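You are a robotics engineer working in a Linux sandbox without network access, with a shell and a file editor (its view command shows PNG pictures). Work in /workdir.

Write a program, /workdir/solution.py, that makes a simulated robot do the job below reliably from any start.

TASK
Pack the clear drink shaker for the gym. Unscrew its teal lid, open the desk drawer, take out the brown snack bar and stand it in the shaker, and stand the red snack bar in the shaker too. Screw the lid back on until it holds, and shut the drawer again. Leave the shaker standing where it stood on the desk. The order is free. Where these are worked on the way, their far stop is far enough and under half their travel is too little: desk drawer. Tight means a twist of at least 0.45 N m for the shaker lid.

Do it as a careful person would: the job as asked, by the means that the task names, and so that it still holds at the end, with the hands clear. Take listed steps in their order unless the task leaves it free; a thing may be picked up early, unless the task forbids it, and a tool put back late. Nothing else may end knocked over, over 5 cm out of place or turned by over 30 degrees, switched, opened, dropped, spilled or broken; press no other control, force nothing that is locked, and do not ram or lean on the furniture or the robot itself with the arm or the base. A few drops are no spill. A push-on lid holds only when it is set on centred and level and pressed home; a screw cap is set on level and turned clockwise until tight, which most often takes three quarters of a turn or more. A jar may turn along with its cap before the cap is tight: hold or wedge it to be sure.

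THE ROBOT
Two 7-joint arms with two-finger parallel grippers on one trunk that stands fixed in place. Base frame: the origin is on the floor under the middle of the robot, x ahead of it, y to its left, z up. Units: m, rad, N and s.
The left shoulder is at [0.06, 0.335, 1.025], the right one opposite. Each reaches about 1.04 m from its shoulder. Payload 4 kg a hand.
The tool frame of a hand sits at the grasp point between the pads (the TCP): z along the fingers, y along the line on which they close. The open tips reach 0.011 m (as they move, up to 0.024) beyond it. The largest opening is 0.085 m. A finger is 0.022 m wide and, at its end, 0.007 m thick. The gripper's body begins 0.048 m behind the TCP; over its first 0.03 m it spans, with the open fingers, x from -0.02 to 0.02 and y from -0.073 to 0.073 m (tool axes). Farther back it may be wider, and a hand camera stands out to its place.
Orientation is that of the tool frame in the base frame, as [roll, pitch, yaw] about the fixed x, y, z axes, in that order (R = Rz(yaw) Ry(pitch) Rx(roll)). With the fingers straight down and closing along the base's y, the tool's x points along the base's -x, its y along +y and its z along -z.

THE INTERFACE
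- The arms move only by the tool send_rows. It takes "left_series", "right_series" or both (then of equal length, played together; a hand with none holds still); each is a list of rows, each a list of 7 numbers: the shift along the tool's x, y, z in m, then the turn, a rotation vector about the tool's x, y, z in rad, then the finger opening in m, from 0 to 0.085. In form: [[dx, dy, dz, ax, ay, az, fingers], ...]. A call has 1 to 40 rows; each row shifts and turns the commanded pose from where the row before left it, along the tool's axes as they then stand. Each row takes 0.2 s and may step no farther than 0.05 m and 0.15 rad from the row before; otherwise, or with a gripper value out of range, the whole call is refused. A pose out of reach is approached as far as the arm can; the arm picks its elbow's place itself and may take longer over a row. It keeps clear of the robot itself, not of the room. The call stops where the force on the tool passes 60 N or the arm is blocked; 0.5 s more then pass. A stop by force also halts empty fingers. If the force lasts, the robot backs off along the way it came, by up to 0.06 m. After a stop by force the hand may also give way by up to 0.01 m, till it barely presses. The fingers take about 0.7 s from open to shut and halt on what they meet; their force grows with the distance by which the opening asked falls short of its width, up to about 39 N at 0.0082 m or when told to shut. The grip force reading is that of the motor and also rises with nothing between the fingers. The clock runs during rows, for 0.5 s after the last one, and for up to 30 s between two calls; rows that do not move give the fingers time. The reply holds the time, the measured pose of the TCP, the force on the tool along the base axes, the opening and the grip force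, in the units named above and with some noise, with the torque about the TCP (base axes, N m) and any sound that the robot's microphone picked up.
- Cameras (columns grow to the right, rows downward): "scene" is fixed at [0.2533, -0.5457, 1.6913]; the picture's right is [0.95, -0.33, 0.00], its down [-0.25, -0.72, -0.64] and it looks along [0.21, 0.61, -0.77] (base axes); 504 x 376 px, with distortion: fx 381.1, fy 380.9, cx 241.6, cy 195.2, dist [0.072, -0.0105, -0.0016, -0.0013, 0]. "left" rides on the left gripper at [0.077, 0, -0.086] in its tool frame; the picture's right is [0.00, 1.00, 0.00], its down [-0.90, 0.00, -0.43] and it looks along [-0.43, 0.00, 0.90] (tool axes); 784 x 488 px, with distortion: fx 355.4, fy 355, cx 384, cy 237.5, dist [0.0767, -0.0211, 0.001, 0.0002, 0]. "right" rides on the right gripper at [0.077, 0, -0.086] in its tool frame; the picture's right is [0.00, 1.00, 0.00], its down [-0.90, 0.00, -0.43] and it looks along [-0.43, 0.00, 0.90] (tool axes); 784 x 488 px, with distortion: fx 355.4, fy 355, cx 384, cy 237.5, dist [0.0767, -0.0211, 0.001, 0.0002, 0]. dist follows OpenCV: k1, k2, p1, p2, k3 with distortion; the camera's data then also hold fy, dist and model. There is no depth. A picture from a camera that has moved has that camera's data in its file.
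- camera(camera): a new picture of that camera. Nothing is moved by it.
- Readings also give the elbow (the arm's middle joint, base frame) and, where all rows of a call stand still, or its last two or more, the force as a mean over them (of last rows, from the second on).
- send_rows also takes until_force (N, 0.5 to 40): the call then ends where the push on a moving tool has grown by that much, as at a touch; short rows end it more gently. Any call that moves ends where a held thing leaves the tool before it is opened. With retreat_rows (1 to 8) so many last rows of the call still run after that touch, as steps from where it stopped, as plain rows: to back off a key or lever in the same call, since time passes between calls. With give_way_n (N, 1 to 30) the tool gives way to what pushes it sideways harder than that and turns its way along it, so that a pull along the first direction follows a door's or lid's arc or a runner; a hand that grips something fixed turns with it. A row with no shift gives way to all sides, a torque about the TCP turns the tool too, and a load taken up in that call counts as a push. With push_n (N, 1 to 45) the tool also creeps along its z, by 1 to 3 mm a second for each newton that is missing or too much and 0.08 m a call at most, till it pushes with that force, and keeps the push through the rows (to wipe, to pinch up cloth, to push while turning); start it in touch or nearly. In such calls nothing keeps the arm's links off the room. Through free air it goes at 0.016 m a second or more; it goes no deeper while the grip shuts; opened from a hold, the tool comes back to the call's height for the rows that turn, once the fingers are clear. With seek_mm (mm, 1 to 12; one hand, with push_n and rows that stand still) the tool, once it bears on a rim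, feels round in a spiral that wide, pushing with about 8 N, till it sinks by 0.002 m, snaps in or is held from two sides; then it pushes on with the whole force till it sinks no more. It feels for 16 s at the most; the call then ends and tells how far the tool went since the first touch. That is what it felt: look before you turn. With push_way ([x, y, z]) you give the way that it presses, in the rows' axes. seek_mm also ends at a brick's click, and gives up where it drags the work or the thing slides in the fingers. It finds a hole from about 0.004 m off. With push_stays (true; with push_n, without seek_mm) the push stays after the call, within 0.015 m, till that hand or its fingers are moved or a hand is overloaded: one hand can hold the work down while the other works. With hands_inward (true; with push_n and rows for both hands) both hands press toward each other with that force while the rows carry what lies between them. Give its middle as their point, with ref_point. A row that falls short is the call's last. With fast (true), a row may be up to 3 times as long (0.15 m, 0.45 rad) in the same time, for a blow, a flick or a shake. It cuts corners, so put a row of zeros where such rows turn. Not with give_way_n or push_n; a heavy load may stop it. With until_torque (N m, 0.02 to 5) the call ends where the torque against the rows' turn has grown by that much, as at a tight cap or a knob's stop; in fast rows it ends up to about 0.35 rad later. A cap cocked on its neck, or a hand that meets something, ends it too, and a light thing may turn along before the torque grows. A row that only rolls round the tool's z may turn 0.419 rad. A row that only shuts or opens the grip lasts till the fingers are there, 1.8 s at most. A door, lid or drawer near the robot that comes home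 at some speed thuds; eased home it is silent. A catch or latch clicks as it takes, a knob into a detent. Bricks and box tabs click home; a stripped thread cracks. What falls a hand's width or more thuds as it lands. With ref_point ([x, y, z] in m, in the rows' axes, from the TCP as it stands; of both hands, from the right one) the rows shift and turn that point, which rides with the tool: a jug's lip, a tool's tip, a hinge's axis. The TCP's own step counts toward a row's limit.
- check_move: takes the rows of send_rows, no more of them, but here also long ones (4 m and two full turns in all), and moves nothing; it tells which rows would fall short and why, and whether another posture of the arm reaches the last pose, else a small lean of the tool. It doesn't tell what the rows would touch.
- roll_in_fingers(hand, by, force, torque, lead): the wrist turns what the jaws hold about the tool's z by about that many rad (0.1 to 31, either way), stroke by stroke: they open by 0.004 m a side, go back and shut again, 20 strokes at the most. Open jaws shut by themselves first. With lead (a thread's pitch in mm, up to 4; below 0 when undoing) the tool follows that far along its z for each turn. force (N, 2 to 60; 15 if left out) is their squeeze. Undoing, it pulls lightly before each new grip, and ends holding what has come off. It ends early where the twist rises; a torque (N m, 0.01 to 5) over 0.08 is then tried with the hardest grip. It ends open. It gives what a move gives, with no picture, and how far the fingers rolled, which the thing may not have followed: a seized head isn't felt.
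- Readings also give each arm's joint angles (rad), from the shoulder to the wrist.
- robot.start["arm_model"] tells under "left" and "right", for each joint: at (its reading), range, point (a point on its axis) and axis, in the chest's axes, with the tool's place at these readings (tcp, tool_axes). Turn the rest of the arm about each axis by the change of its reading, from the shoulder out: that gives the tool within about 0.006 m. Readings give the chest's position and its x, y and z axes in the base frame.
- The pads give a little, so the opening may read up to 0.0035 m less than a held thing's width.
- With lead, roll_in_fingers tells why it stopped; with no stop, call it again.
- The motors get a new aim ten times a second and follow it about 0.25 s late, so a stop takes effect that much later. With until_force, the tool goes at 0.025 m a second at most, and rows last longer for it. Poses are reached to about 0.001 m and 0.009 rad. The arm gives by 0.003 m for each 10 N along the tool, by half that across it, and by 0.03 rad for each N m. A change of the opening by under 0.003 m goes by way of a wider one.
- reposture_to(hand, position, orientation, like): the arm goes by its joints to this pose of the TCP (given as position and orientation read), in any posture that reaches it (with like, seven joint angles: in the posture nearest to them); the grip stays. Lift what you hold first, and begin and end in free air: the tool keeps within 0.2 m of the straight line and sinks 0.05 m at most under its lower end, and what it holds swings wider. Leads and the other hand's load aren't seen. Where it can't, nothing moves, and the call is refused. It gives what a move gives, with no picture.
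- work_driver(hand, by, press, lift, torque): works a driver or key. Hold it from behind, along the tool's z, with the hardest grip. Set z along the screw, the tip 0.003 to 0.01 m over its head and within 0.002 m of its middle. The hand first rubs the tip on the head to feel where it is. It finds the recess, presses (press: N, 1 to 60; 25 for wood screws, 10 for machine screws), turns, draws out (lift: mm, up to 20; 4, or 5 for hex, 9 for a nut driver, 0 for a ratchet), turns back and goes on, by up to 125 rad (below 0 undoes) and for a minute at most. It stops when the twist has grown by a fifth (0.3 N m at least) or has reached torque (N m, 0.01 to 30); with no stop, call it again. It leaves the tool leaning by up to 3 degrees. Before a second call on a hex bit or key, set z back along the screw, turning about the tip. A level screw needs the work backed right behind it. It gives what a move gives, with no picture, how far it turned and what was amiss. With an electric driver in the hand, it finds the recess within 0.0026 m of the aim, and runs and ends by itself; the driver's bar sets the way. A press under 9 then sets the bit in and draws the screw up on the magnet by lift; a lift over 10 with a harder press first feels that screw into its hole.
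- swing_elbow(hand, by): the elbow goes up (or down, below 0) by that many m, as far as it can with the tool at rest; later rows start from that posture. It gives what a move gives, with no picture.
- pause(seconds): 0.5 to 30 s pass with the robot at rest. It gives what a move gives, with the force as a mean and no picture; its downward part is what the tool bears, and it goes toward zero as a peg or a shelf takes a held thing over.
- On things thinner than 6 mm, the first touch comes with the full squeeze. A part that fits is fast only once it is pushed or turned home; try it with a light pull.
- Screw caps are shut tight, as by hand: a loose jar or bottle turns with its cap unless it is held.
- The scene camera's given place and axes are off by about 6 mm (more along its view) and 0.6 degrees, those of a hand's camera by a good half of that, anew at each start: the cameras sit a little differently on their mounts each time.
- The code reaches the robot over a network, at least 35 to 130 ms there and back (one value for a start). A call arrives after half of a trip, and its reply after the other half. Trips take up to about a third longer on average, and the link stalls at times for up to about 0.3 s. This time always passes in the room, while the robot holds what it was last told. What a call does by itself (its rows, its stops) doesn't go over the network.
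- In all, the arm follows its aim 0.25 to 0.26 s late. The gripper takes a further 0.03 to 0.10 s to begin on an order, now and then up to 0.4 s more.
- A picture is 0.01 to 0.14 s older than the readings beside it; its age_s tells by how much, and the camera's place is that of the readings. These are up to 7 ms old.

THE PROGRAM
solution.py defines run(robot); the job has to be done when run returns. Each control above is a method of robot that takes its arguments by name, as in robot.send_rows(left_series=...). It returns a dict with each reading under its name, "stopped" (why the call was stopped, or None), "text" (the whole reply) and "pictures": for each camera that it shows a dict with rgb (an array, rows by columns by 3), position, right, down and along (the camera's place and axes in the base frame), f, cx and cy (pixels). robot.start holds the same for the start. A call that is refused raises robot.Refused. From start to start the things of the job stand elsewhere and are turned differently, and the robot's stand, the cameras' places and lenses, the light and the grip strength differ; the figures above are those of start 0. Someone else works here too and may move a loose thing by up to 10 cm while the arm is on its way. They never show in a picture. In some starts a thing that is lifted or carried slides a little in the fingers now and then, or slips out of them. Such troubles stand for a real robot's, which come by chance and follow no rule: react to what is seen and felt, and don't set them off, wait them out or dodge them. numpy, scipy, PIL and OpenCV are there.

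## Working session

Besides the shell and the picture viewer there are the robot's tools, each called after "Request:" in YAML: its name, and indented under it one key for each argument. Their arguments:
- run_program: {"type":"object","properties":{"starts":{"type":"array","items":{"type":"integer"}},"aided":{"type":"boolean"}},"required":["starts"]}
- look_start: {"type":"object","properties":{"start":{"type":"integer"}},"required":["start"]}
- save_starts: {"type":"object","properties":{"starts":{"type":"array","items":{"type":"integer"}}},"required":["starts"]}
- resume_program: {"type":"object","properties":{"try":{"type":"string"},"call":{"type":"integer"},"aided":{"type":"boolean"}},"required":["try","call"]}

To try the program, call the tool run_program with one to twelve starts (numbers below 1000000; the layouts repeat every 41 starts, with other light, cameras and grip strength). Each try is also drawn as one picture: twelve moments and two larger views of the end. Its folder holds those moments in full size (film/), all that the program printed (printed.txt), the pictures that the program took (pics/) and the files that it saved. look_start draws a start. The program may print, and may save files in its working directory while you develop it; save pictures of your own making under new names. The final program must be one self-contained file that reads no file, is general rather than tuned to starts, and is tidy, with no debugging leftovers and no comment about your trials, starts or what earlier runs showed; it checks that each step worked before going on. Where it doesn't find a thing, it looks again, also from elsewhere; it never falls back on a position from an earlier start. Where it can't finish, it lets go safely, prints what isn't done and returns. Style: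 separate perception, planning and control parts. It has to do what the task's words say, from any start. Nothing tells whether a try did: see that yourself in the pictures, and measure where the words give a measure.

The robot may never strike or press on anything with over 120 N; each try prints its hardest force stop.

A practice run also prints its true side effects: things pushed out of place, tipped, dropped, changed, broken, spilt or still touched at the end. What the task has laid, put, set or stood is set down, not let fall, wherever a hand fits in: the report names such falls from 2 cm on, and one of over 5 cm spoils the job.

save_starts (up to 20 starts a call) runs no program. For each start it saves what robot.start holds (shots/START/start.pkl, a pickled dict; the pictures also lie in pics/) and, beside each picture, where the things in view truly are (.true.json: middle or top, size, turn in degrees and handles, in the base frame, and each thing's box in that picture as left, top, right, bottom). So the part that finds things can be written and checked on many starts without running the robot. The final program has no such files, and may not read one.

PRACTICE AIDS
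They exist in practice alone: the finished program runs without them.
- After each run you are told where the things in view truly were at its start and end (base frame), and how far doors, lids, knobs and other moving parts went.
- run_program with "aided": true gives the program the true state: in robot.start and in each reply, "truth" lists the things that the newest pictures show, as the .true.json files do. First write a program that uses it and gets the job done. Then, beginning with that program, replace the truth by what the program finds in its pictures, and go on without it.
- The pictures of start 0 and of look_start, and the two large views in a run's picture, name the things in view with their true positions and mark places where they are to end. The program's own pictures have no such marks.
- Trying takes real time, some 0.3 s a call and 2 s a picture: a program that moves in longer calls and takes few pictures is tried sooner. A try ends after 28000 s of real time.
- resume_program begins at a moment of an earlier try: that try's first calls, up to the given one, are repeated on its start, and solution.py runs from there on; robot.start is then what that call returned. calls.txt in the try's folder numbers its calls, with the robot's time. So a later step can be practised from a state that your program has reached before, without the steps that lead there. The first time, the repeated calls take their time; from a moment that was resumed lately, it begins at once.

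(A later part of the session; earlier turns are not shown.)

```bash
cd /workdir; cat src/a_head.py src/b_see.py
```

```text
"""Pack two snack bars into a screw-top shaker with a two-armed robot.

Parts: geometry helpers, perception (pictures to places), planning (places to
arm postures and paths), control (paths to robot calls) and the job itself.
"""
import itertools

import cv2
import numpy as np
from scipy.spatial.transform import Rotation

HANDS = ("left", "right")
UP = np.array([0.0, 0.0, 1.0])
deg = np.radians

# The gripper (m).
WIDE = 0.085
CAMERA_PLACE, CAMERA_PITCH = (0.077, 0.0, -0.086), -0.445
PLATE = ((-0.12, -0.462, 0.69), (0.165, 0.462, 0.745))

# The things of the job (m).
SHAKER_RADIUS = 0.041
SHAKER_SHOULDER = 0.131
SHAKER_RIM = 0.168
SHAKER_WAIST = 0.075
LID_RADIUS = 0.0378
LID_HEIGHT = 0.020
LID_TOP = 0.171
RING_RADIUS, RING_THICK, RING_HEIGHT = 0.0375, 0.0016, 0.1472
BAR_LENGTH, BAR_WIDTH, BAR_THICK = 0.125, 0.034, 0.021
BAR_FIN = 0.018

# The desk, in its own frame: origin on the floor under the middle of the shut
# drawer, x into the desk, y to the left (m).
DESK_TOP = 0.780
DESK_EDGE = -0.148
DESK_LIP = (-0.170, 0.730)
HANDLE = np.array([-0.179, -0.244, 0.660])
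DRAWER_TRAVEL = 0.30
DRAWER_FLOOR = 0.646
DRAWER_RIM = 0.726
DRAWER_HALF = 0.30
DRAWER_FRONT = -0.157
DRAWER_BACK = 0.23
DRAWER_WALL = 0.025
LAMP = np.array([0.25, -0.51])
LAPTOP = np.array([(x, y, 0.795) for x, y in ((0.204, 0.013), (0.204, -0.324), (0.42, -0.324), (0.42, 0.013))])
DESK_OUTLINE = np.array([(x, y, DESK_TOP) for x, y in (
    (-0.161, 0.385), (-0.147, -0.464), (-0.113, -0.552), (-0.039, -0.652), (0.05, -0.684), (0.12, -0.688),
    (0.22, -0.676), (0.314, -0.624), (0.38, -0.532), (0.411, -0.399), (0.407, 0.32), (0.359, 0.456), (0.278, 0.56),
    (0.171, 0.603), (0.047, 0.599), (-0.048, 0.55), (-0.12, 0.46))])
FRONT_SLANT = deg(0.9)


class Trouble(Exception):
    """A step could not be done."""


# ================================================================ geometry

def unit(v):
    v = np.asarray(v, float)
    return v / np.linalg.norm(v, axis=-1, keepdims=True)


def turn(vector):
    return Rotation.from_rotvec(vector).as_matrix()


def turn_of(matrix):
    return Rotation.from_matrix(matrix).as_rotvec()


def pose(position=(0, 0, 0), axes=None):
    frame = np.eye(4)
    frame[:3, 3] = position
    if axes is not None:
        frame[:3, :3] = axes
    return frame


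def spin(x=0.0, y=0.0, z=0.0):
    return pose(axes=turn([x, y, z]))


def inverse(frame):
    return np.linalg.inv(frame)


def carry(frame, points):
    """Points given in a frame, in that frame's parent."""
    return np.asarray(points, float) @ frame[:3, :3].T + frame[:3, 3]


def shifted(frame, by):
    """The frame moved along the base axes."""
    return pose(frame[:3, 3] + by, frame[:3, :3])


def backed(frame, distance):
    """A tool pose drawn back along the fingers."""
    return frame @ pose([0, 0, -distance])


def heading(vector):
    return float(np.arctan2(vector[1], vector[0]))


def level(angle):
    return np.array([np.cos(angle), np.sin(angle), 0.0])


def wrap(angle, period=2 * np.pi):
    return (angle + period / 2) % period - period / 2


def aim(azimuth, tilt, roll=0.0):
    """Tool axes with the fingers tilted from straight down toward an azimuth; at roll 0 the camera is on top."""
    z = np.sin(tilt) * level(azimuth) - np.cos(tilt) * UP
    y = level(azimuth - np.pi / 2)
    return np.column_stack([np.cross(y, z), y, z]) @ turn([0, 0, roll])


def gap(a, b):
    """Distance and angle between two frames."""
    return np.linalg.norm(a[:3, 3] - b[:3, 3]), np.linalg.norm(turn_of(a[:3, :3].T @ b[:3, :3]))


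def blend(a, b, share):
    """The frames that lie a share of the way from a to b; also for stacks of frames."""
    swing = turn_of(np.swapaxes(a[..., :3, :3], -1, -2) @ b[..., :3, :3])
    out = a + share * (b - a)
    out[..., :3, :3] = a[..., :3, :3] @ turn(share * swing)
    return out


def ring(radius, z=0.0, count=48):
    angle = np.linspace(0, 2 * np.pi, count, endpoint=False)
    return np.column_stack([radius * np.cos(angle), radius * np.sin(angle), np.full(count, z)])


# ================================================================ perception

def sample(image, pixels):
    spots = pixels.astype(np.float32).reshape(-1, pixels.shape[-2], 2)
    parts = [cv2.remap(image, spots[i:i + 30000], None, cv2.INTER_LINEAR) for i in range(0, len(spots), 30000)]
    return np.concatenate(parts).reshape(pixels.shape[:-1] + image.shape[2:])


def disc(size):
    return cv2.getStructuringElement(cv2.MORPH_ELLIPSE, (int(size) | 1,) * 2)


class View:
    """A picture, its camera, and the part of it that the robot does not hide."""

    def __init__(self, picture, correction=np.eye(4)):
        self.rgb = cv2.GaussianBlur(picture["rgb"].astype(np.float32), (0, 0), 0.7)
        self.place = carry(correction, picture["position"])
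        self.axes = np.array([picture[name] for name in ("right", "down", "along")]) @ correction[:3, :3].T
        self.focal = np.array([picture["f"], picture.get("fy", picture["f"])])
        self.centre = np.array([picture["cx"], picture["cy"]])
        self.lens = picture.get("dist", np.zeros(5))
        self.clear = np.ones(self.rgb.shape[:2], np.float32)

    def project(self, points):
        local = (points - self.place) @ self.axes.T
        x, y = np.moveaxis(local[..., :2] / np.maximum(local[..., 2:], 1e-4), -1, 0)
        k1, k2, p1, p2, k3 = self.lens
        r = np.minimum(x * x + y * y, 2.0)
        gain = 1 + r * (k1 + r * (k2 + r * k3)) + 2 * (p1 * y.clip(-2, 2) + p2 * x.clip(-2, 2))
        return np.clip(np.stack([x * gain + p2 * r, y * gain + p1 * r], -1), -30, 30) * self.focal + self.centre

    def hide(self, points):
        """Leave out what lies behind a convex body."""
        points = points[(points - self.place) @ self.axes[2] > 0.01]
        if len(points) > 2:
            cv2.fillConvexPoly(self.clear, cv2.convexHull(self.project(points).round().astype(np.int32)), 0.0)

    def hide_balls(self, balls):
        for *centre, radius in balls:
            self.hide(centre + 1.05 * radius * unit(lattice((1, 1, 1), 1)[1:]))


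class Plan:
    """A view redrawn on a rectangle in the level plane of a frame, as if seen from above."""

    def __init__(self, view, frame, low, high, pitch):
        self.frame, self.low, self.pitch = frame, np.array(low), pitch
        self.eye = carry(inverse(frame), view.place)
        x, y = np.meshgrid(*(np.arange(a, b, pitch) for a, b in zip(low, high)))
        self.spots = np.dstack([x, y, np.zeros_like(x)])
        pixels = view.project(carry(frame, self.spots))
        self.rgb, self.clear = sample(view.rgb, pixels), np.float32(sample(view.clear, pixels) > 0.99)

    def project(self, points):
        ray = carry(inverse(self.frame), points) - self.eye
        return ((self.eye - ray * self.eye[2] / np.minimum(ray[..., 2:], -1e-3))[..., :2] - self.low) / self.pitch

    def crossings(self, height):
        """Where the lines of sight to the spots pass a height above the floor."""
        share = min(1.0, (height - self.frame[2, 3]) / self.eye[2])
        return np.moveaxis(self.spots + share * (self.eye - self.spots), -1, 0)[:2]

    def covered(self, body):
        """The part of the plan that a convex body covers."""
        hull = cv2.convexHull(self.project(body).round().astype(np.int32))
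        return cv2.fillConvexPoly(np.zeros_like(self.clear), hull, 1.0)


def nudged(frame, moves):
    """The frame after each of some moves (a shift and a turn, in its own axes)."""
    steps = np.tile(np.eye(4), (len(moves), 1, 1))
    steps[:, :3, :3], steps[:, :3, 3] = turn(moves[:, 3:]), moves[:, :3]
    return frame @ steps


def lattice(steps, counts):
    """All moves of up to so many steps either way along each axis whose step is not zero; the first is no move."""
    counts = np.broadcast_to(counts, len(steps)) * np.not_equal(steps, 0)
    grids = np.meshgrid(*(sorted(range(-n, n + 1), key=abs) for n in counts), indexing="ij")
    return np.column_stack([grid.ravel() for grid in grids]) * np.array(steps)


def settle(frame, score, steps, counts=2):
    """Move a frame to where a score is highest: over a lattice of moves first, and on by ever smaller steps."""
    moves = lattice(steps, counts)
    for size in (1, 0.5, 0.5, 0.25, 0.25, 0.125):
        moved = nudged(frame, moves)
        frame = moved[score(moved).argmax()]
        moves = size * lattice(steps, 1)
    return frame


def carry_all(frames, points):
    return points @ np.swapaxes(frames[:, :3, :3], 1, 2) + frames[:, None, :3, 3]


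class Edges:
    """Spots along straight edges of a thing, each with its outward direction in one view."""

    def __init__(self, view, frame, starts, ends, spacing=5.0):
        def pixels(points):
            return view.project(carry(frame, points))

        counts = np.clip(np.linalg.norm(pixels(ends) - pixels(starts), axis=1) / spacing, 1, 40).astype(int)
        runs = np.repeat(ends - starts, counts, axis=0)
        shares = np.concatenate([(np.arange(count) + 0.5) / count for count in counts])
        self.points = np.repeat(starts, counts, axis=0) + runs * shares[:, None]
        self.normals = unit(pixels(self.points + 0.01 * runs) - pixels(self.points) + 1e-9)[:, ::-1] * [-1, 1]
        self.view = view

    @classmethod
    def around(cls, view, frame, corners):
        """The edges of a level polygon whose corners run anticlockwise."""
        return cls(view, frame, corners, np.roll(corners, -1, axis=0))

    @classmethod
    def silhouette(cls, view, frame, body):
        """The outline of a convex body."""
        pixels = view.project(carry(frame, body)).astype(np.float32)
        return cls.around(view, frame, body[cv2.convexHull(pixels, clockwise=True, returnPoints=False)[:, 0]])

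    def contrast(self, image, frames, reach, ways=None):
        """For each frame and spot, how much higher the image is just inside than just outside; nan where hidden."""
        pixels, ways = self.view.project(carry_all(frames, self.points)), self.normals if ways is None else ways
        inner, outer = pixels - reach * ways, pixels + reach * ways
        step = sample(image, inner) - sample(image, outer)
        if image.ndim == 3:
            step = np.linalg.norm(step, axis=-1)
        return np.where(sample(self.view.clear, inner) * sample(self.view.clear, outer) > 0.99, step, np.nan)

    def match(self, image, reach, scale):
        """A score for frames: how many of the spots show a contrast of about this scale."""
        return lambda frames: np.nansum(np.tanh(self.contrast(image, frames, reach).clip(0) / scale), axis=1)

    def facing(self, ways):
        """For each spot and each of some directions in the view, how far the spot belongs to that side."""
        return np.clip(self.normals @ unit(ways).T, 0, None) ** 8

    def strict_match(self, image, reach, scale, sides, weights):
        """A score from 0 to 1, for which an edge must run the right way and each side of the thing must show."""
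        shares, ways = sides / (sides.sum(0) + 1e-9), (self.normals, self.normals[:, ::-1] * [-1, 1])

        def score(frames):
            across, along = (self.contrast(image, frames, reach, way) for way in ways)
            shown = np.nan_to_num(np.tanh((across - np.abs(along)).clip(0) / scale), nan=0.3) @ shares
            return np.exp(np.average(np.log(shown + 0.1), axis=1, weights=weights)) - 0.1
        return score


def box(x, y, z):
    return np.array(list(itertools.product(x, y, z)))


def finger_bodies(width):
    """Convex bodies, in the tool frame, that cover the fingers and the palm."""
    inner, tip = width / 2 - 0.001, tip_reach(width) + 0.001
    pad = box((-0.012, 0.012), (inner, inner + 0.011), (tip - 0.04, tip))
    heel = box((-0.014, 0.016), (inner, inner + 0.021), (tip - 0.036,))
    back = np.vstack([heel, box((-0.008, 0.008), (inner + 0.016,), (tip - 0.006,))])
    link = np.vstack([heel, box((-0.02, 0.02), (0.008, 0.058 + 0.2 * width), (-0.06,))])
    palm = box((-0.02, 0.034), (0, 0.03), (-0.07, -0.058))
    return [body * [1, side, 1] for side in (1, -1) for body in (pad, back, link, palm)]


# Straight edges of a fully open finger's pad, in the tool frame: start and end of each.
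PAD_EDGES = np.array([
    [(0.011, 0.0442, -0.026), (0.011, 0.0442, 0.006)], [(0.011, 0.0493, -0.026), (0.011, 0.0493, 0.006)],
    [(0.011, 0.0445, -0.0264), (0.011, 0.049, -0.0264)], [(0.011, 0.0435, 0.0079), (0.011, 0.0485, 0.0079)],
    [(-0.011, 0.0427, -0.02), (-0.011, 0.0427, 0.005)], [(-0.006, 0.0425, 0.0108), (0.007, 0.0425, 0.0108)]])


class Eye:
    """A hand's camera, which learns how it sits on its mount from the finger pads in its pictures."""

    def __init__(self):
        self.correction, self.match = np.eye(4), 0.45

    def calibrate(self, picture, tool):
        view, ahead = View(picture), spin(y=CAMERA_PITCH)
        pads = carry(inverse(ahead), np.vstack([PAD_EDGES, PAD_EDGES * [1, -1, 1]]))
        edges = Edges(view, tool @ ahead, pads[:, 0], pads[:, 1], spacing=3.0)
        seen = settle(tool @ ahead, edges.match(view.rgb, 2.5, 60), (0.0013, 0.0012, 0.002, 0, 0, 0), 7)
        match = edges.match(view.rgb, 1.3, 60)
        seen = settle(seen, match, (0.0004, 0.0004, 0.0007, 0, 0, 0.004), 3)
        share = match(seen[None])[0] / len(edges.points)
        if share > self.match:
            self.correction, self.match = ahead @ inverse(seen) @ tool, share

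    def view(self, picture, tool, width):
        if width > WIDE - 0.001 and self.match < 0.8:
            self.calibrate(picture, tool)
        view = View(picture, tool @ self.correction @ inverse(tool))
        for body in finger_bodies(width):
            view.hide(carry(tool, body))
        return view


# ---------------------------------------------------------------- the desk

def woodiness(rgb):
    return rgb[..., 0] - rgb[..., 1]


def squared_up(views, desk):
    """The desk's frame, turned to fit the lines of its front edge, which is a little slanted."""
    turns, sharpness = deg(np.arange(-4, 4.01, 0.1)), []
    for yaw in turns:
        edge = shifted(desk @ pose([DESK_EDGE, -0.04, 0]) @ spin(z=yaw), DESK_TOP * UP)
        plans = [Plan(view, edge, (-0.07, -0.4), (0.03, 0.4), 0.002) for view in views]
        steps = [np.tanh(np.diff(np.log(plan.rgb[..., 0] + 10)) / 0.15) * plan.clear[:, 1:] * plan.clear[:, :-1]
                 for plan in plans]
        sharpness.append(sum(np.sum(step.mean(0) ** 2) for step in steps))
    return desk @ spin(z=turns[np.argmax(sharpness)] - FRONT_SLANT)


def find_desk(views):
    """The desk's frame, from the outline of its red wooden top and of the laptop on it, or None."""
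    pitch, half = 0.01, 90
    plans = [Plan(view, pose(DESK_TOP * UP), (-0.1, -1.5), (2.0, 1.8), pitch) for view in views]
    seen = sum(plan.clear for plan in plans)
    wood = sum(woodiness(plan.rgb) * plan.clear for plan in plans) / np.maximum(seen, 1)
    vote = np.float32(np.tanh(6 * (wood / max(1.0, np.percentile(wood[seen > 0], 97)) - 0.62)) * (seen > 0))
< truncated lines 365-445 >
...G_RADIUS, 0, spread))


def far_line_likeness(view, frames):
    """How well the ring's far side shows through the clear neck."""
    on, above, below = (values_at(view, dark_tealness(view.rgb), frames, -near_arc(0.0355, -z, 55, 11))
                        for z in (0, 0.003, -0.003))
    return np.tanh((on - np.maximum(above, below)).clip(0) / 0.15).mean(1)


def ring_likeness(view, frames):
    """How well such a line runs on each frame and also ends where the ring does."""
    tone = cv2.dilate(dark_tealness(view.rgb), disc(3))
    on, *beyond = (values_at(view, tone, frames, near_arc(RING_RADIUS + out, z, 72, 2))
                   for out, z in ((0, 0), (0.005, 0), (0.005, 0.001), (0.005, -0.001)))
    ends = np.tanh((on - np.max(beyond, axis=0)).clip(0) / 0.3).mean(1)
    return line_likeness(view, frames, 0.005, 72) * (0.6 + 0.4 * ends)


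def likeliest(views, likeness, desk, height, near):
    """The highest likeness, and the view and the frame that have it."""
    options = []
    for view in views:
        frames = facing_frames(view, desk, height, near)
        if near is not None:
            frames = np.concatenate([frames @ pose(z * UP) for z in (0, 0.0015, -0.0015)])
        scores = likeness(view, frames)
        options.append((scores.max(), view, frames[scores.argmax()]))
    return max(options, key=lambda option: option[0])


def body_match(view, frame, reach, body):
    """A score for frames near this one: how well a teal body's outline shows, at its sides and its foot above all."""
    marks = body[0, 2] * UP + [(0, 0.01, 0), (0, 0, 0), (0, 0, -0.01)]
    right, down = np.diff(view.project(carry(frame, marks)), axis=0)
    edges = Edges.silhouette(view, frame, body)
    sides = edges.facing(np.array([right, -right, down, -down]) + 1e-9)
    return edges.strict_match(dark_tealness(view.rgb), reach, 0.4, sides, (1, 1, 1, 0.3))


def ring_match(view, frame, reach, height):
    """The same for the ring at a height over the frame: its dark lower edge, its ends and the clear wall below them."""
    distance = max(0.052, np.linalg.norm(carry(inverse(frame), view.place)[:2]))

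    def visible_arc(radius, z, count):
        return near_arc(radius, z, np.degrees(np.arccos(radius / distance)), count)

    def flanks(radius, low, high, spacing, scale):
        edges = Edges(view, frame, visible_arc(radius, low, 2), visible_arc(radius, high, 2), spacing)
        return edges.strict_match(view.rgb, reach, scale, np.eye(2)[np.int32(edges.points[:, 1] > 0)], np.ones(2))

    edge, shoulder = height - RING_THICK / 2, height - RING_HEIGHT + SHAKER_SHOULDER
    arc = visible_arc(RING_RADIUS, edge, 16)
    foot = Edges(view, frame, arc[:-1], arc[1:], spacing=4.0)
    zones = np.digitize(foot.points[:, 1] / arc[0, 1], (-0.8, -0.45, 0.45, 0.8))
    foot = foot.strict_match(dark_tealness(view.rgb), reach, 0.4, np.eye(5)[zones], np.ones(5))
    ends = flanks(RING_RADIUS, edge + 0.3 * RING_THICK, edge + 1.1 * RING_THICK, 1.0, 50)
    wall = flanks(SHAKER_RADIUS, shoulder - min(0.1, 0.25 * distance), shoulder, 5.0, 25)
    return lambda frames: foot(frames) * (0.3 + 0.25 * ends(frames) + 0.45 * wall(frames))


def fit_outline(view, frame, matcher, shape, steps, counts):
    """Fit an outline to a view; gives the frame and the match."""
    frame = settle(frame, matcher(view, frame, 1.8, shape), steps, counts)
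    match = matcher(view, frame, 1.4, shape)
    frame = settle(frame, match, np.multiply(steps, 0.5), 1)
    return frame, match(frame[None])[0]


def find_shaker(views, desk, capped, near=None):
    """The frame of the shaker standing on the desk, from its teal lid or the teal ring round its neck, or None."""
    likeness, height = (lid_likeness, LID_TOP - LID_HEIGHT) if capped else (ring_likeness, RING_HEIGHT)
    score, view, frame = likeliest(views, likeness, desk, DESK_TOP + height, near)
    close = np.linalg.norm(frame[:3, 3] - view.place) < 0.35
    steps = (0.002, 0.0008, 0.0006, 0, 0, 0) if close else (0.003, 0.002, 0, 0, 0, 0)
    frame[2, 3] = DESK_TOP
    frame, match = fit_outline(view, frame, *((body_match, CAPPED_BODY) if capped else (ring_match, RING_HEIGHT)),
                               steps, (12, 6, 6, 0, 0, 0))
    LOG["shaker"] = score, match, frame[2, 3] - DESK_TOP
    return pose([*frame[:2, 3], DESK_TOP]) if score > 0.3 and match > 0.25 and score + match > 0.8 else None


def shaker_in_fingers(view, guess, held):
    """The frame of the shaker between the fingers of the hand that took the view (or None), and whether it is capped.

    Standing, it may be a little off along the desk; held, it may have slid along its axis or swung between the pads.
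    """
    def both_sides(view, frame, reach, height):
        near = ring_match(view, frame, reach, height)
        return lambda frames: (near(frames) * (1 + far_line_likeness(view, frames @ pose(height * UP)))
                               * (frames[:, :3, 2] @ guess[:3, 2]) ** 30)

    waist, height = guess @ pose(SHAKER_WAIST * UP), RING_HEIGHT - SHAKER_WAIST
    facing = spin(z=heading(-carry(inverse(waist), view.place)))
    moves = (lattice((0.002, 0.001, 0.0005, 0, 0.02, 0), (3, 3, 80, 0, 8, 0)) if held
             else lattice((0.0007, 0.0007, 0.0004, 0, 0, 0), (24, 9, 8, 0, 0, 0)))
    moved = nudged(waist @ facing @ pose(-0.02 * held * UP), moves)
    line = line_likeness(view, moved @ pose(height * UP), 0.002, 45)
    likely = moved[line >= 0.6 * line.max()]
    shown = line[line >= 0.6 * line.max()] * (1 + far_line_likeness(view, likely @ pose(height * UP)))
    likely = likely[np.argsort(-shown)[:4000]]
    waist = likely[both_sides(view, likely[0], 2.5, height)(likely).argmax()]
    waist, match = fit_outline(view, waist, both_sides, height, (0.0004, 0.0004, 0.0002, 0, 0.005 * held, 0),
                               (4, 2, 3, 0, 3, 0))
    bands = [values_at(view, dark_tealness(view.rgb), waist[None], near_arc(LID_RADIUS, height + rise, 60))
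             for rise in (0.0075, 0.01, 0.0125)]
    LOG["held"] = line.max(), match
    frame = waist @ inverse(facing) @ pose(-SHAKER_WAIST * UP)
    return frame if line.max() > 0.6 and match > 0.2 else None, bool(np.median(bands, axis=2).max() > 1.15)


def find_lid(views, desk, near=None):
    """The frame of the lid lying on the desk, or None."""
    score, view, frame = likeliest(views, lid_likeness, desk, DESK_TOP, near)
    frame, match = fit_outline(view, frame, body_match, LID_BODY, (0.001, 0.001, 0, 0, 0, 0), 9)
    LOG["lid"] = score, match
    return pose(frame[:3, 3]) if score > 0.4 and match > 0.3 else None


# ---------------------------------------------------------------- the bars

BAR_BODY = np.vstack([box((-0.0625, 0.0625), (-0.016, 0.016), (0,)),
                      box((-0.043, 0.043), (-0.017, 0.017), (-0.007, 0.007)),
                      box((-0.04, 0.04), (-0.012, 0.012), (-0.0105, 0.0105))])
BAR_FACE = box((-0.04, 0.04), (-0.011, 0.011), (0.0105,))


def hue(rgb):
    """0 for red, 1 for yellow; white glare leaves it as it is."""
    return np.clip((rgb[..., 1] - rgb[..., 2]) / (np.maximum(rgb[..., 0] - rgb[..., 2], 0) + 8), 0, 0.6)


def red_relief(plan):
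    """From 0 on the wood to 1 on the red wrapper, its lettering wiped out."""
    hues = hue(plan.rgb)
    wood = min(0.33, np.median(hues[plan.clear > 0]))
    red = np.clip(1.4 - 1.5 * hues / wood, 0, 1) * np.clip(woodiness(plan.rgb) / 30 - 1, 0, 1)
    return cv2.morphologyEx(red, cv2.MORPH_CLOSE, disc(0.01 / plan.pitch)) * plan.clear


def brown_relief(plan):
    """By how much each spot is duller than the desk's wood around it, or darker and redder than the drawer's."""
    if plan.frame[2, 3] > DESK_TOP:
        tone = 4 * (plan.rgb[..., 1] + 5) / (plan.rgb[..., 0] + 10)
    else:
        tone = -np.log(plan.rgb[..., 1] + 10) - 2 * hue(plan.rgb)
    tone = cv2.morphologyEx(tone, cv2.MORPH_CLOSE, disc(0.007 / plan.pitch))
    coarse = cv2.blur(np.where(plan.clear > 0, tone, tone.max()), (3, 3))[::3, ::3]
    ground = cv2.morphologyEx(coarse, cv2.MORPH_OPEN, disc(0.03 / plan.pitch))
    return (tone - cv2.resize(ground, None, fx=3, fy=3)[:len(tone), :tone.shape[1]]).clip(0) * plan.clear


def lettering(plan):
    """High on small light marks."""
    return cv2.morphologyEx(np.log(plan.rgb[..., 1] + 10), cv2.MORPH_TOPHAT, disc(0.012 / plan.pitch)) * plan.clear


def surface_plan(view, room, surface, near):
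    """The desk's top or the drawer's floor, or the part around a place, with all left out that hides it."""
    front = DRAWER_FRONT + DRAWER_WALL - room.pulled
    low, high = ((-0.17, -0.7), (0.43, 0.6)) if surface == DESK_TOP else ((front, -DRAWER_HALF), (0.05, DRAWER_HALF))
    if near is not None:
        middle = carry(inverse(room.desk), near[:3, 3])[:2]
        low, high = middle - 0.2, middle + 0.2
    plan = Plan(view, shifted(room.desk, (surface + BAR_THICK / 2) * UP), low, high, 0.0015)
    if surface == DESK_TOP:
        lamp = np.vstack([ring(0.12, z) + [*LAMP, 0] for z in (DESK_TOP, DESK_TOP + 0.02)])
        plan.clear *= plan.covered(carry(room.desk, DESK_OUTLINE * [0.96, 0.99, 1]))
        plan.clear *= 1 - plan.covered(carry(room.desk, lamp))
        plan.clear *= 1 - cv2.dilate(plan.covered(carry(room.desk, LAPTOP)), disc(0.03 / plan.pitch))
        for name in room.things.keys() & {"shaker", "lid"}:
            plan.clear *= 1 - plan.covered((room.things[name][:, None, :3] + room.things[name][:, None, 3:] * 1.1
                                            * unit(lattice((1, 1, 1), 1)[1:])).reshape(-1, 3))
    else:
        for height in (surface + BAR_THICK / 2, DRAWER_RIM):
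            x, y = plan.crossings(height)
            plan.clear *= (x > front + 0.003) & (np.abs(y) < DRAWER_HALF - 0.003) & (x < DRAWER_BACK - room.pulled)
        for height in (DESK_LIP[1] + 0.002, DESK_TOP):
            plan.clear *= plan.crossings(height)[0] < DESK_LIP[0] - 0.002
    return plan


def bar_candidates(plan, evidence):
    """The few frames at which a patch of a bar's size, which may be partly hidden, stands out most."""
    def mean(image, weights):
        return cv2.filter2D(image, -1, np.float32(weights / weights.sum()), borderType=cv2.BORDER_CONSTANT)

    evidence, clear = (cv2.blur(image, (3, 3))[::2, ::2] for image in (evidence, plan.clear))
    pitch = 2 * plan.pitch
    x, y = np.meshgrid(*[pitch * np.arange(-32, 33)] * 2)
    yaws, scores = deg(np.arange(0, 180, 10)), []
    for yaw in yaws:
        along, across = np.abs(x * np.cos(yaw) + y * np.sin(yaw)), np.abs(y * np.cos(yaw) - x * np.sin(yaw))
        inside = (along < 0.056) & (across < 0.016)
        beside = (along < 0.056) & (across > 0.026) & (across < 0.042)
        beyond = (along > 0.07) & (along < 0.09) & (across < 0.02)
        scores.append(mean(evidence, inside) / np.maximum(mean(clear, inside), 0.7)
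                      - mean(evidence, beside / beside.sum() + beyond / beyond.sum()))
    scores, spots = np.array(scores), plan.spots[::2, ::2]
    for _ in range(3):
        k, row, column = np.unravel_index(scores.argmax(), scores.shape)
        apart = np.linalg.norm(spots - spots[row, column], axis=2)
        rivals = scores * (apart < 0.05) * (np.abs(wrap(yaws - yaws[k], np.pi)) > deg(25))[:, None, None]
        for index in ((k, row, column), np.unravel_index(rivals.argmax(), rivals.shape)):
            if scores[index] > max(0.15, 0.85 * scores.max()):
                yield scores[index], plan.frame @ pose(spots[index[1:]]) @ spin(z=yaws[index[0]])
        scores[:, apart < 0.05] = 0


def fit_bar(plan, relief, frame, near):
    """Fit a bar's outline to a plan, leaning a little toward where it was; gives the frame and the match."""
    def familiar(frames):
        apart = np.inf if near is None else np.linalg.norm(frames[:, :2, 3] - near[:2, 3], axis=1)
        return 0.06 * np.exp(-(apart / 0.012) ** 2)

    for reach, step, count in ((2.5, 0.002, 6), (1.3, 0.001, 2)):
        along, across = (inverse(plan.frame) @ frame)[:2, :2].T
        edges = Edges.silhouette(plan, frame, BAR_BODY)
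        sides = edges.facing([across, -across, along, -along])
        match = edges.strict_match(relief, reach, 0.15 * reach, sides, (1, 1, 0.4, 0.4))
        frame = settle(frame, lambda frames: match(frames) + familiar(frames),
                       (1.5 * step, step, 0, 0, 0, 15 * step), count)
    return frame, match(frame[None])[0]


def find_bar(views, room, name, surface, near=None, lenient=False):
    """The frame of the red or the brown bar lying on a surface, or None; its x keeps close to that of near."""
    red = name == "red bar"
    options = []
    for view in views:
        plan = surface_plan(view, room, surface, near)
        if plan.clear.sum() * plan.pitch ** 2 < 0.01:
            continue
        relief, letters = (red_relief if red else brown_relief)(plan), lettering(plan)
        evidence = 0.6 * np.tanh(relief / 0.5) + 0.5 * np.tanh(cv2.blur(letters, (5, 5)) / 0.15)
        for likeness, frame in bar_candidates(plan, evidence):
            frame, match = fit_bar(plan, relief, frame, near)
            face, whole = (plan.covered(carry(frame, body)) * plan.clear > 0 for body in (BAR_FACE, 0.8 * BAR_BODY))
            if face.sum() < 100 or any(gap(frame, decoy)[0] < 0.03 for decoy in room.decoys):
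                continue
            if (np.percentile(hue(plan.rgb[whole]), 30) < 0.2) == red:
                options.append((2 * likeness + match + 3 * min(letters[face].mean(), 0.2), frame))
    LOG["bar"] = options
    score, frame = max(options, key=lambda option: option[0], default=(0, None))
    if score < (1.2 if red else 2.0) - 0.4 * lenient:
        return None
    return frame @ spin(z=np.pi) if near is not None and frame[:3, 0] @ near[:3, 0] < 0 else frame


def find_clutter(views, room, bar):
    """Points on the thin dark things that lie in the drawer beside the bar."""
    points = []
    for view in views:
        plan = surface_plan(view, room, DRAWER_FLOOR, None)
        size = disc(0.02 / plan.pitch)
        thin = cv2.morphologyEx(np.log(plan.rgb[..., 0] * plan.clear + 10), cv2.MORPH_BLACKHAT, size) > 0.3
        other = plan.clear * thin * (1 - cv2.dilate(plan.covered(carry(bar, BAR_BODY)), size))
        points.append(carry(plan.frame, plan.spots[::4, ::4][cv2.blur(other, (4, 4))[::4, ::4] > 0.5]))
    return np.vstack(points)


def bar_in_fingers(view, tool, bar):
    """The frame of a bar that is held by its fin and may have swung between the pads, or None."""
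    pads = tool @ pose([0, 0, tip_reach(0) - BAR_FIN / 2])
    edges = Edges.silhouette(view, pads, carry(inverse(pads) @ bar, BAR_BODY * [0.87, 0.97, 1]))
    match = edges.strict_match(view.rgb, 2.5, 40, edges.facing([(1, 0), (-1, 0), (0, -1)]), (1, 1, 2))
    swung = settle(pads, match, (0, 0, 0, 0.008, 0.012, 0), (0, 0, 0, 4, 28, 0))
    LOG["fin"] = match(swung[None])[0], *turn_of(pads[:3, :3].T @ swung[:3, :3])[:2]
    return swung @ inverse(pads) @ bar if match(swung[None])[0] > 0.35 else None
LOG = {}
```

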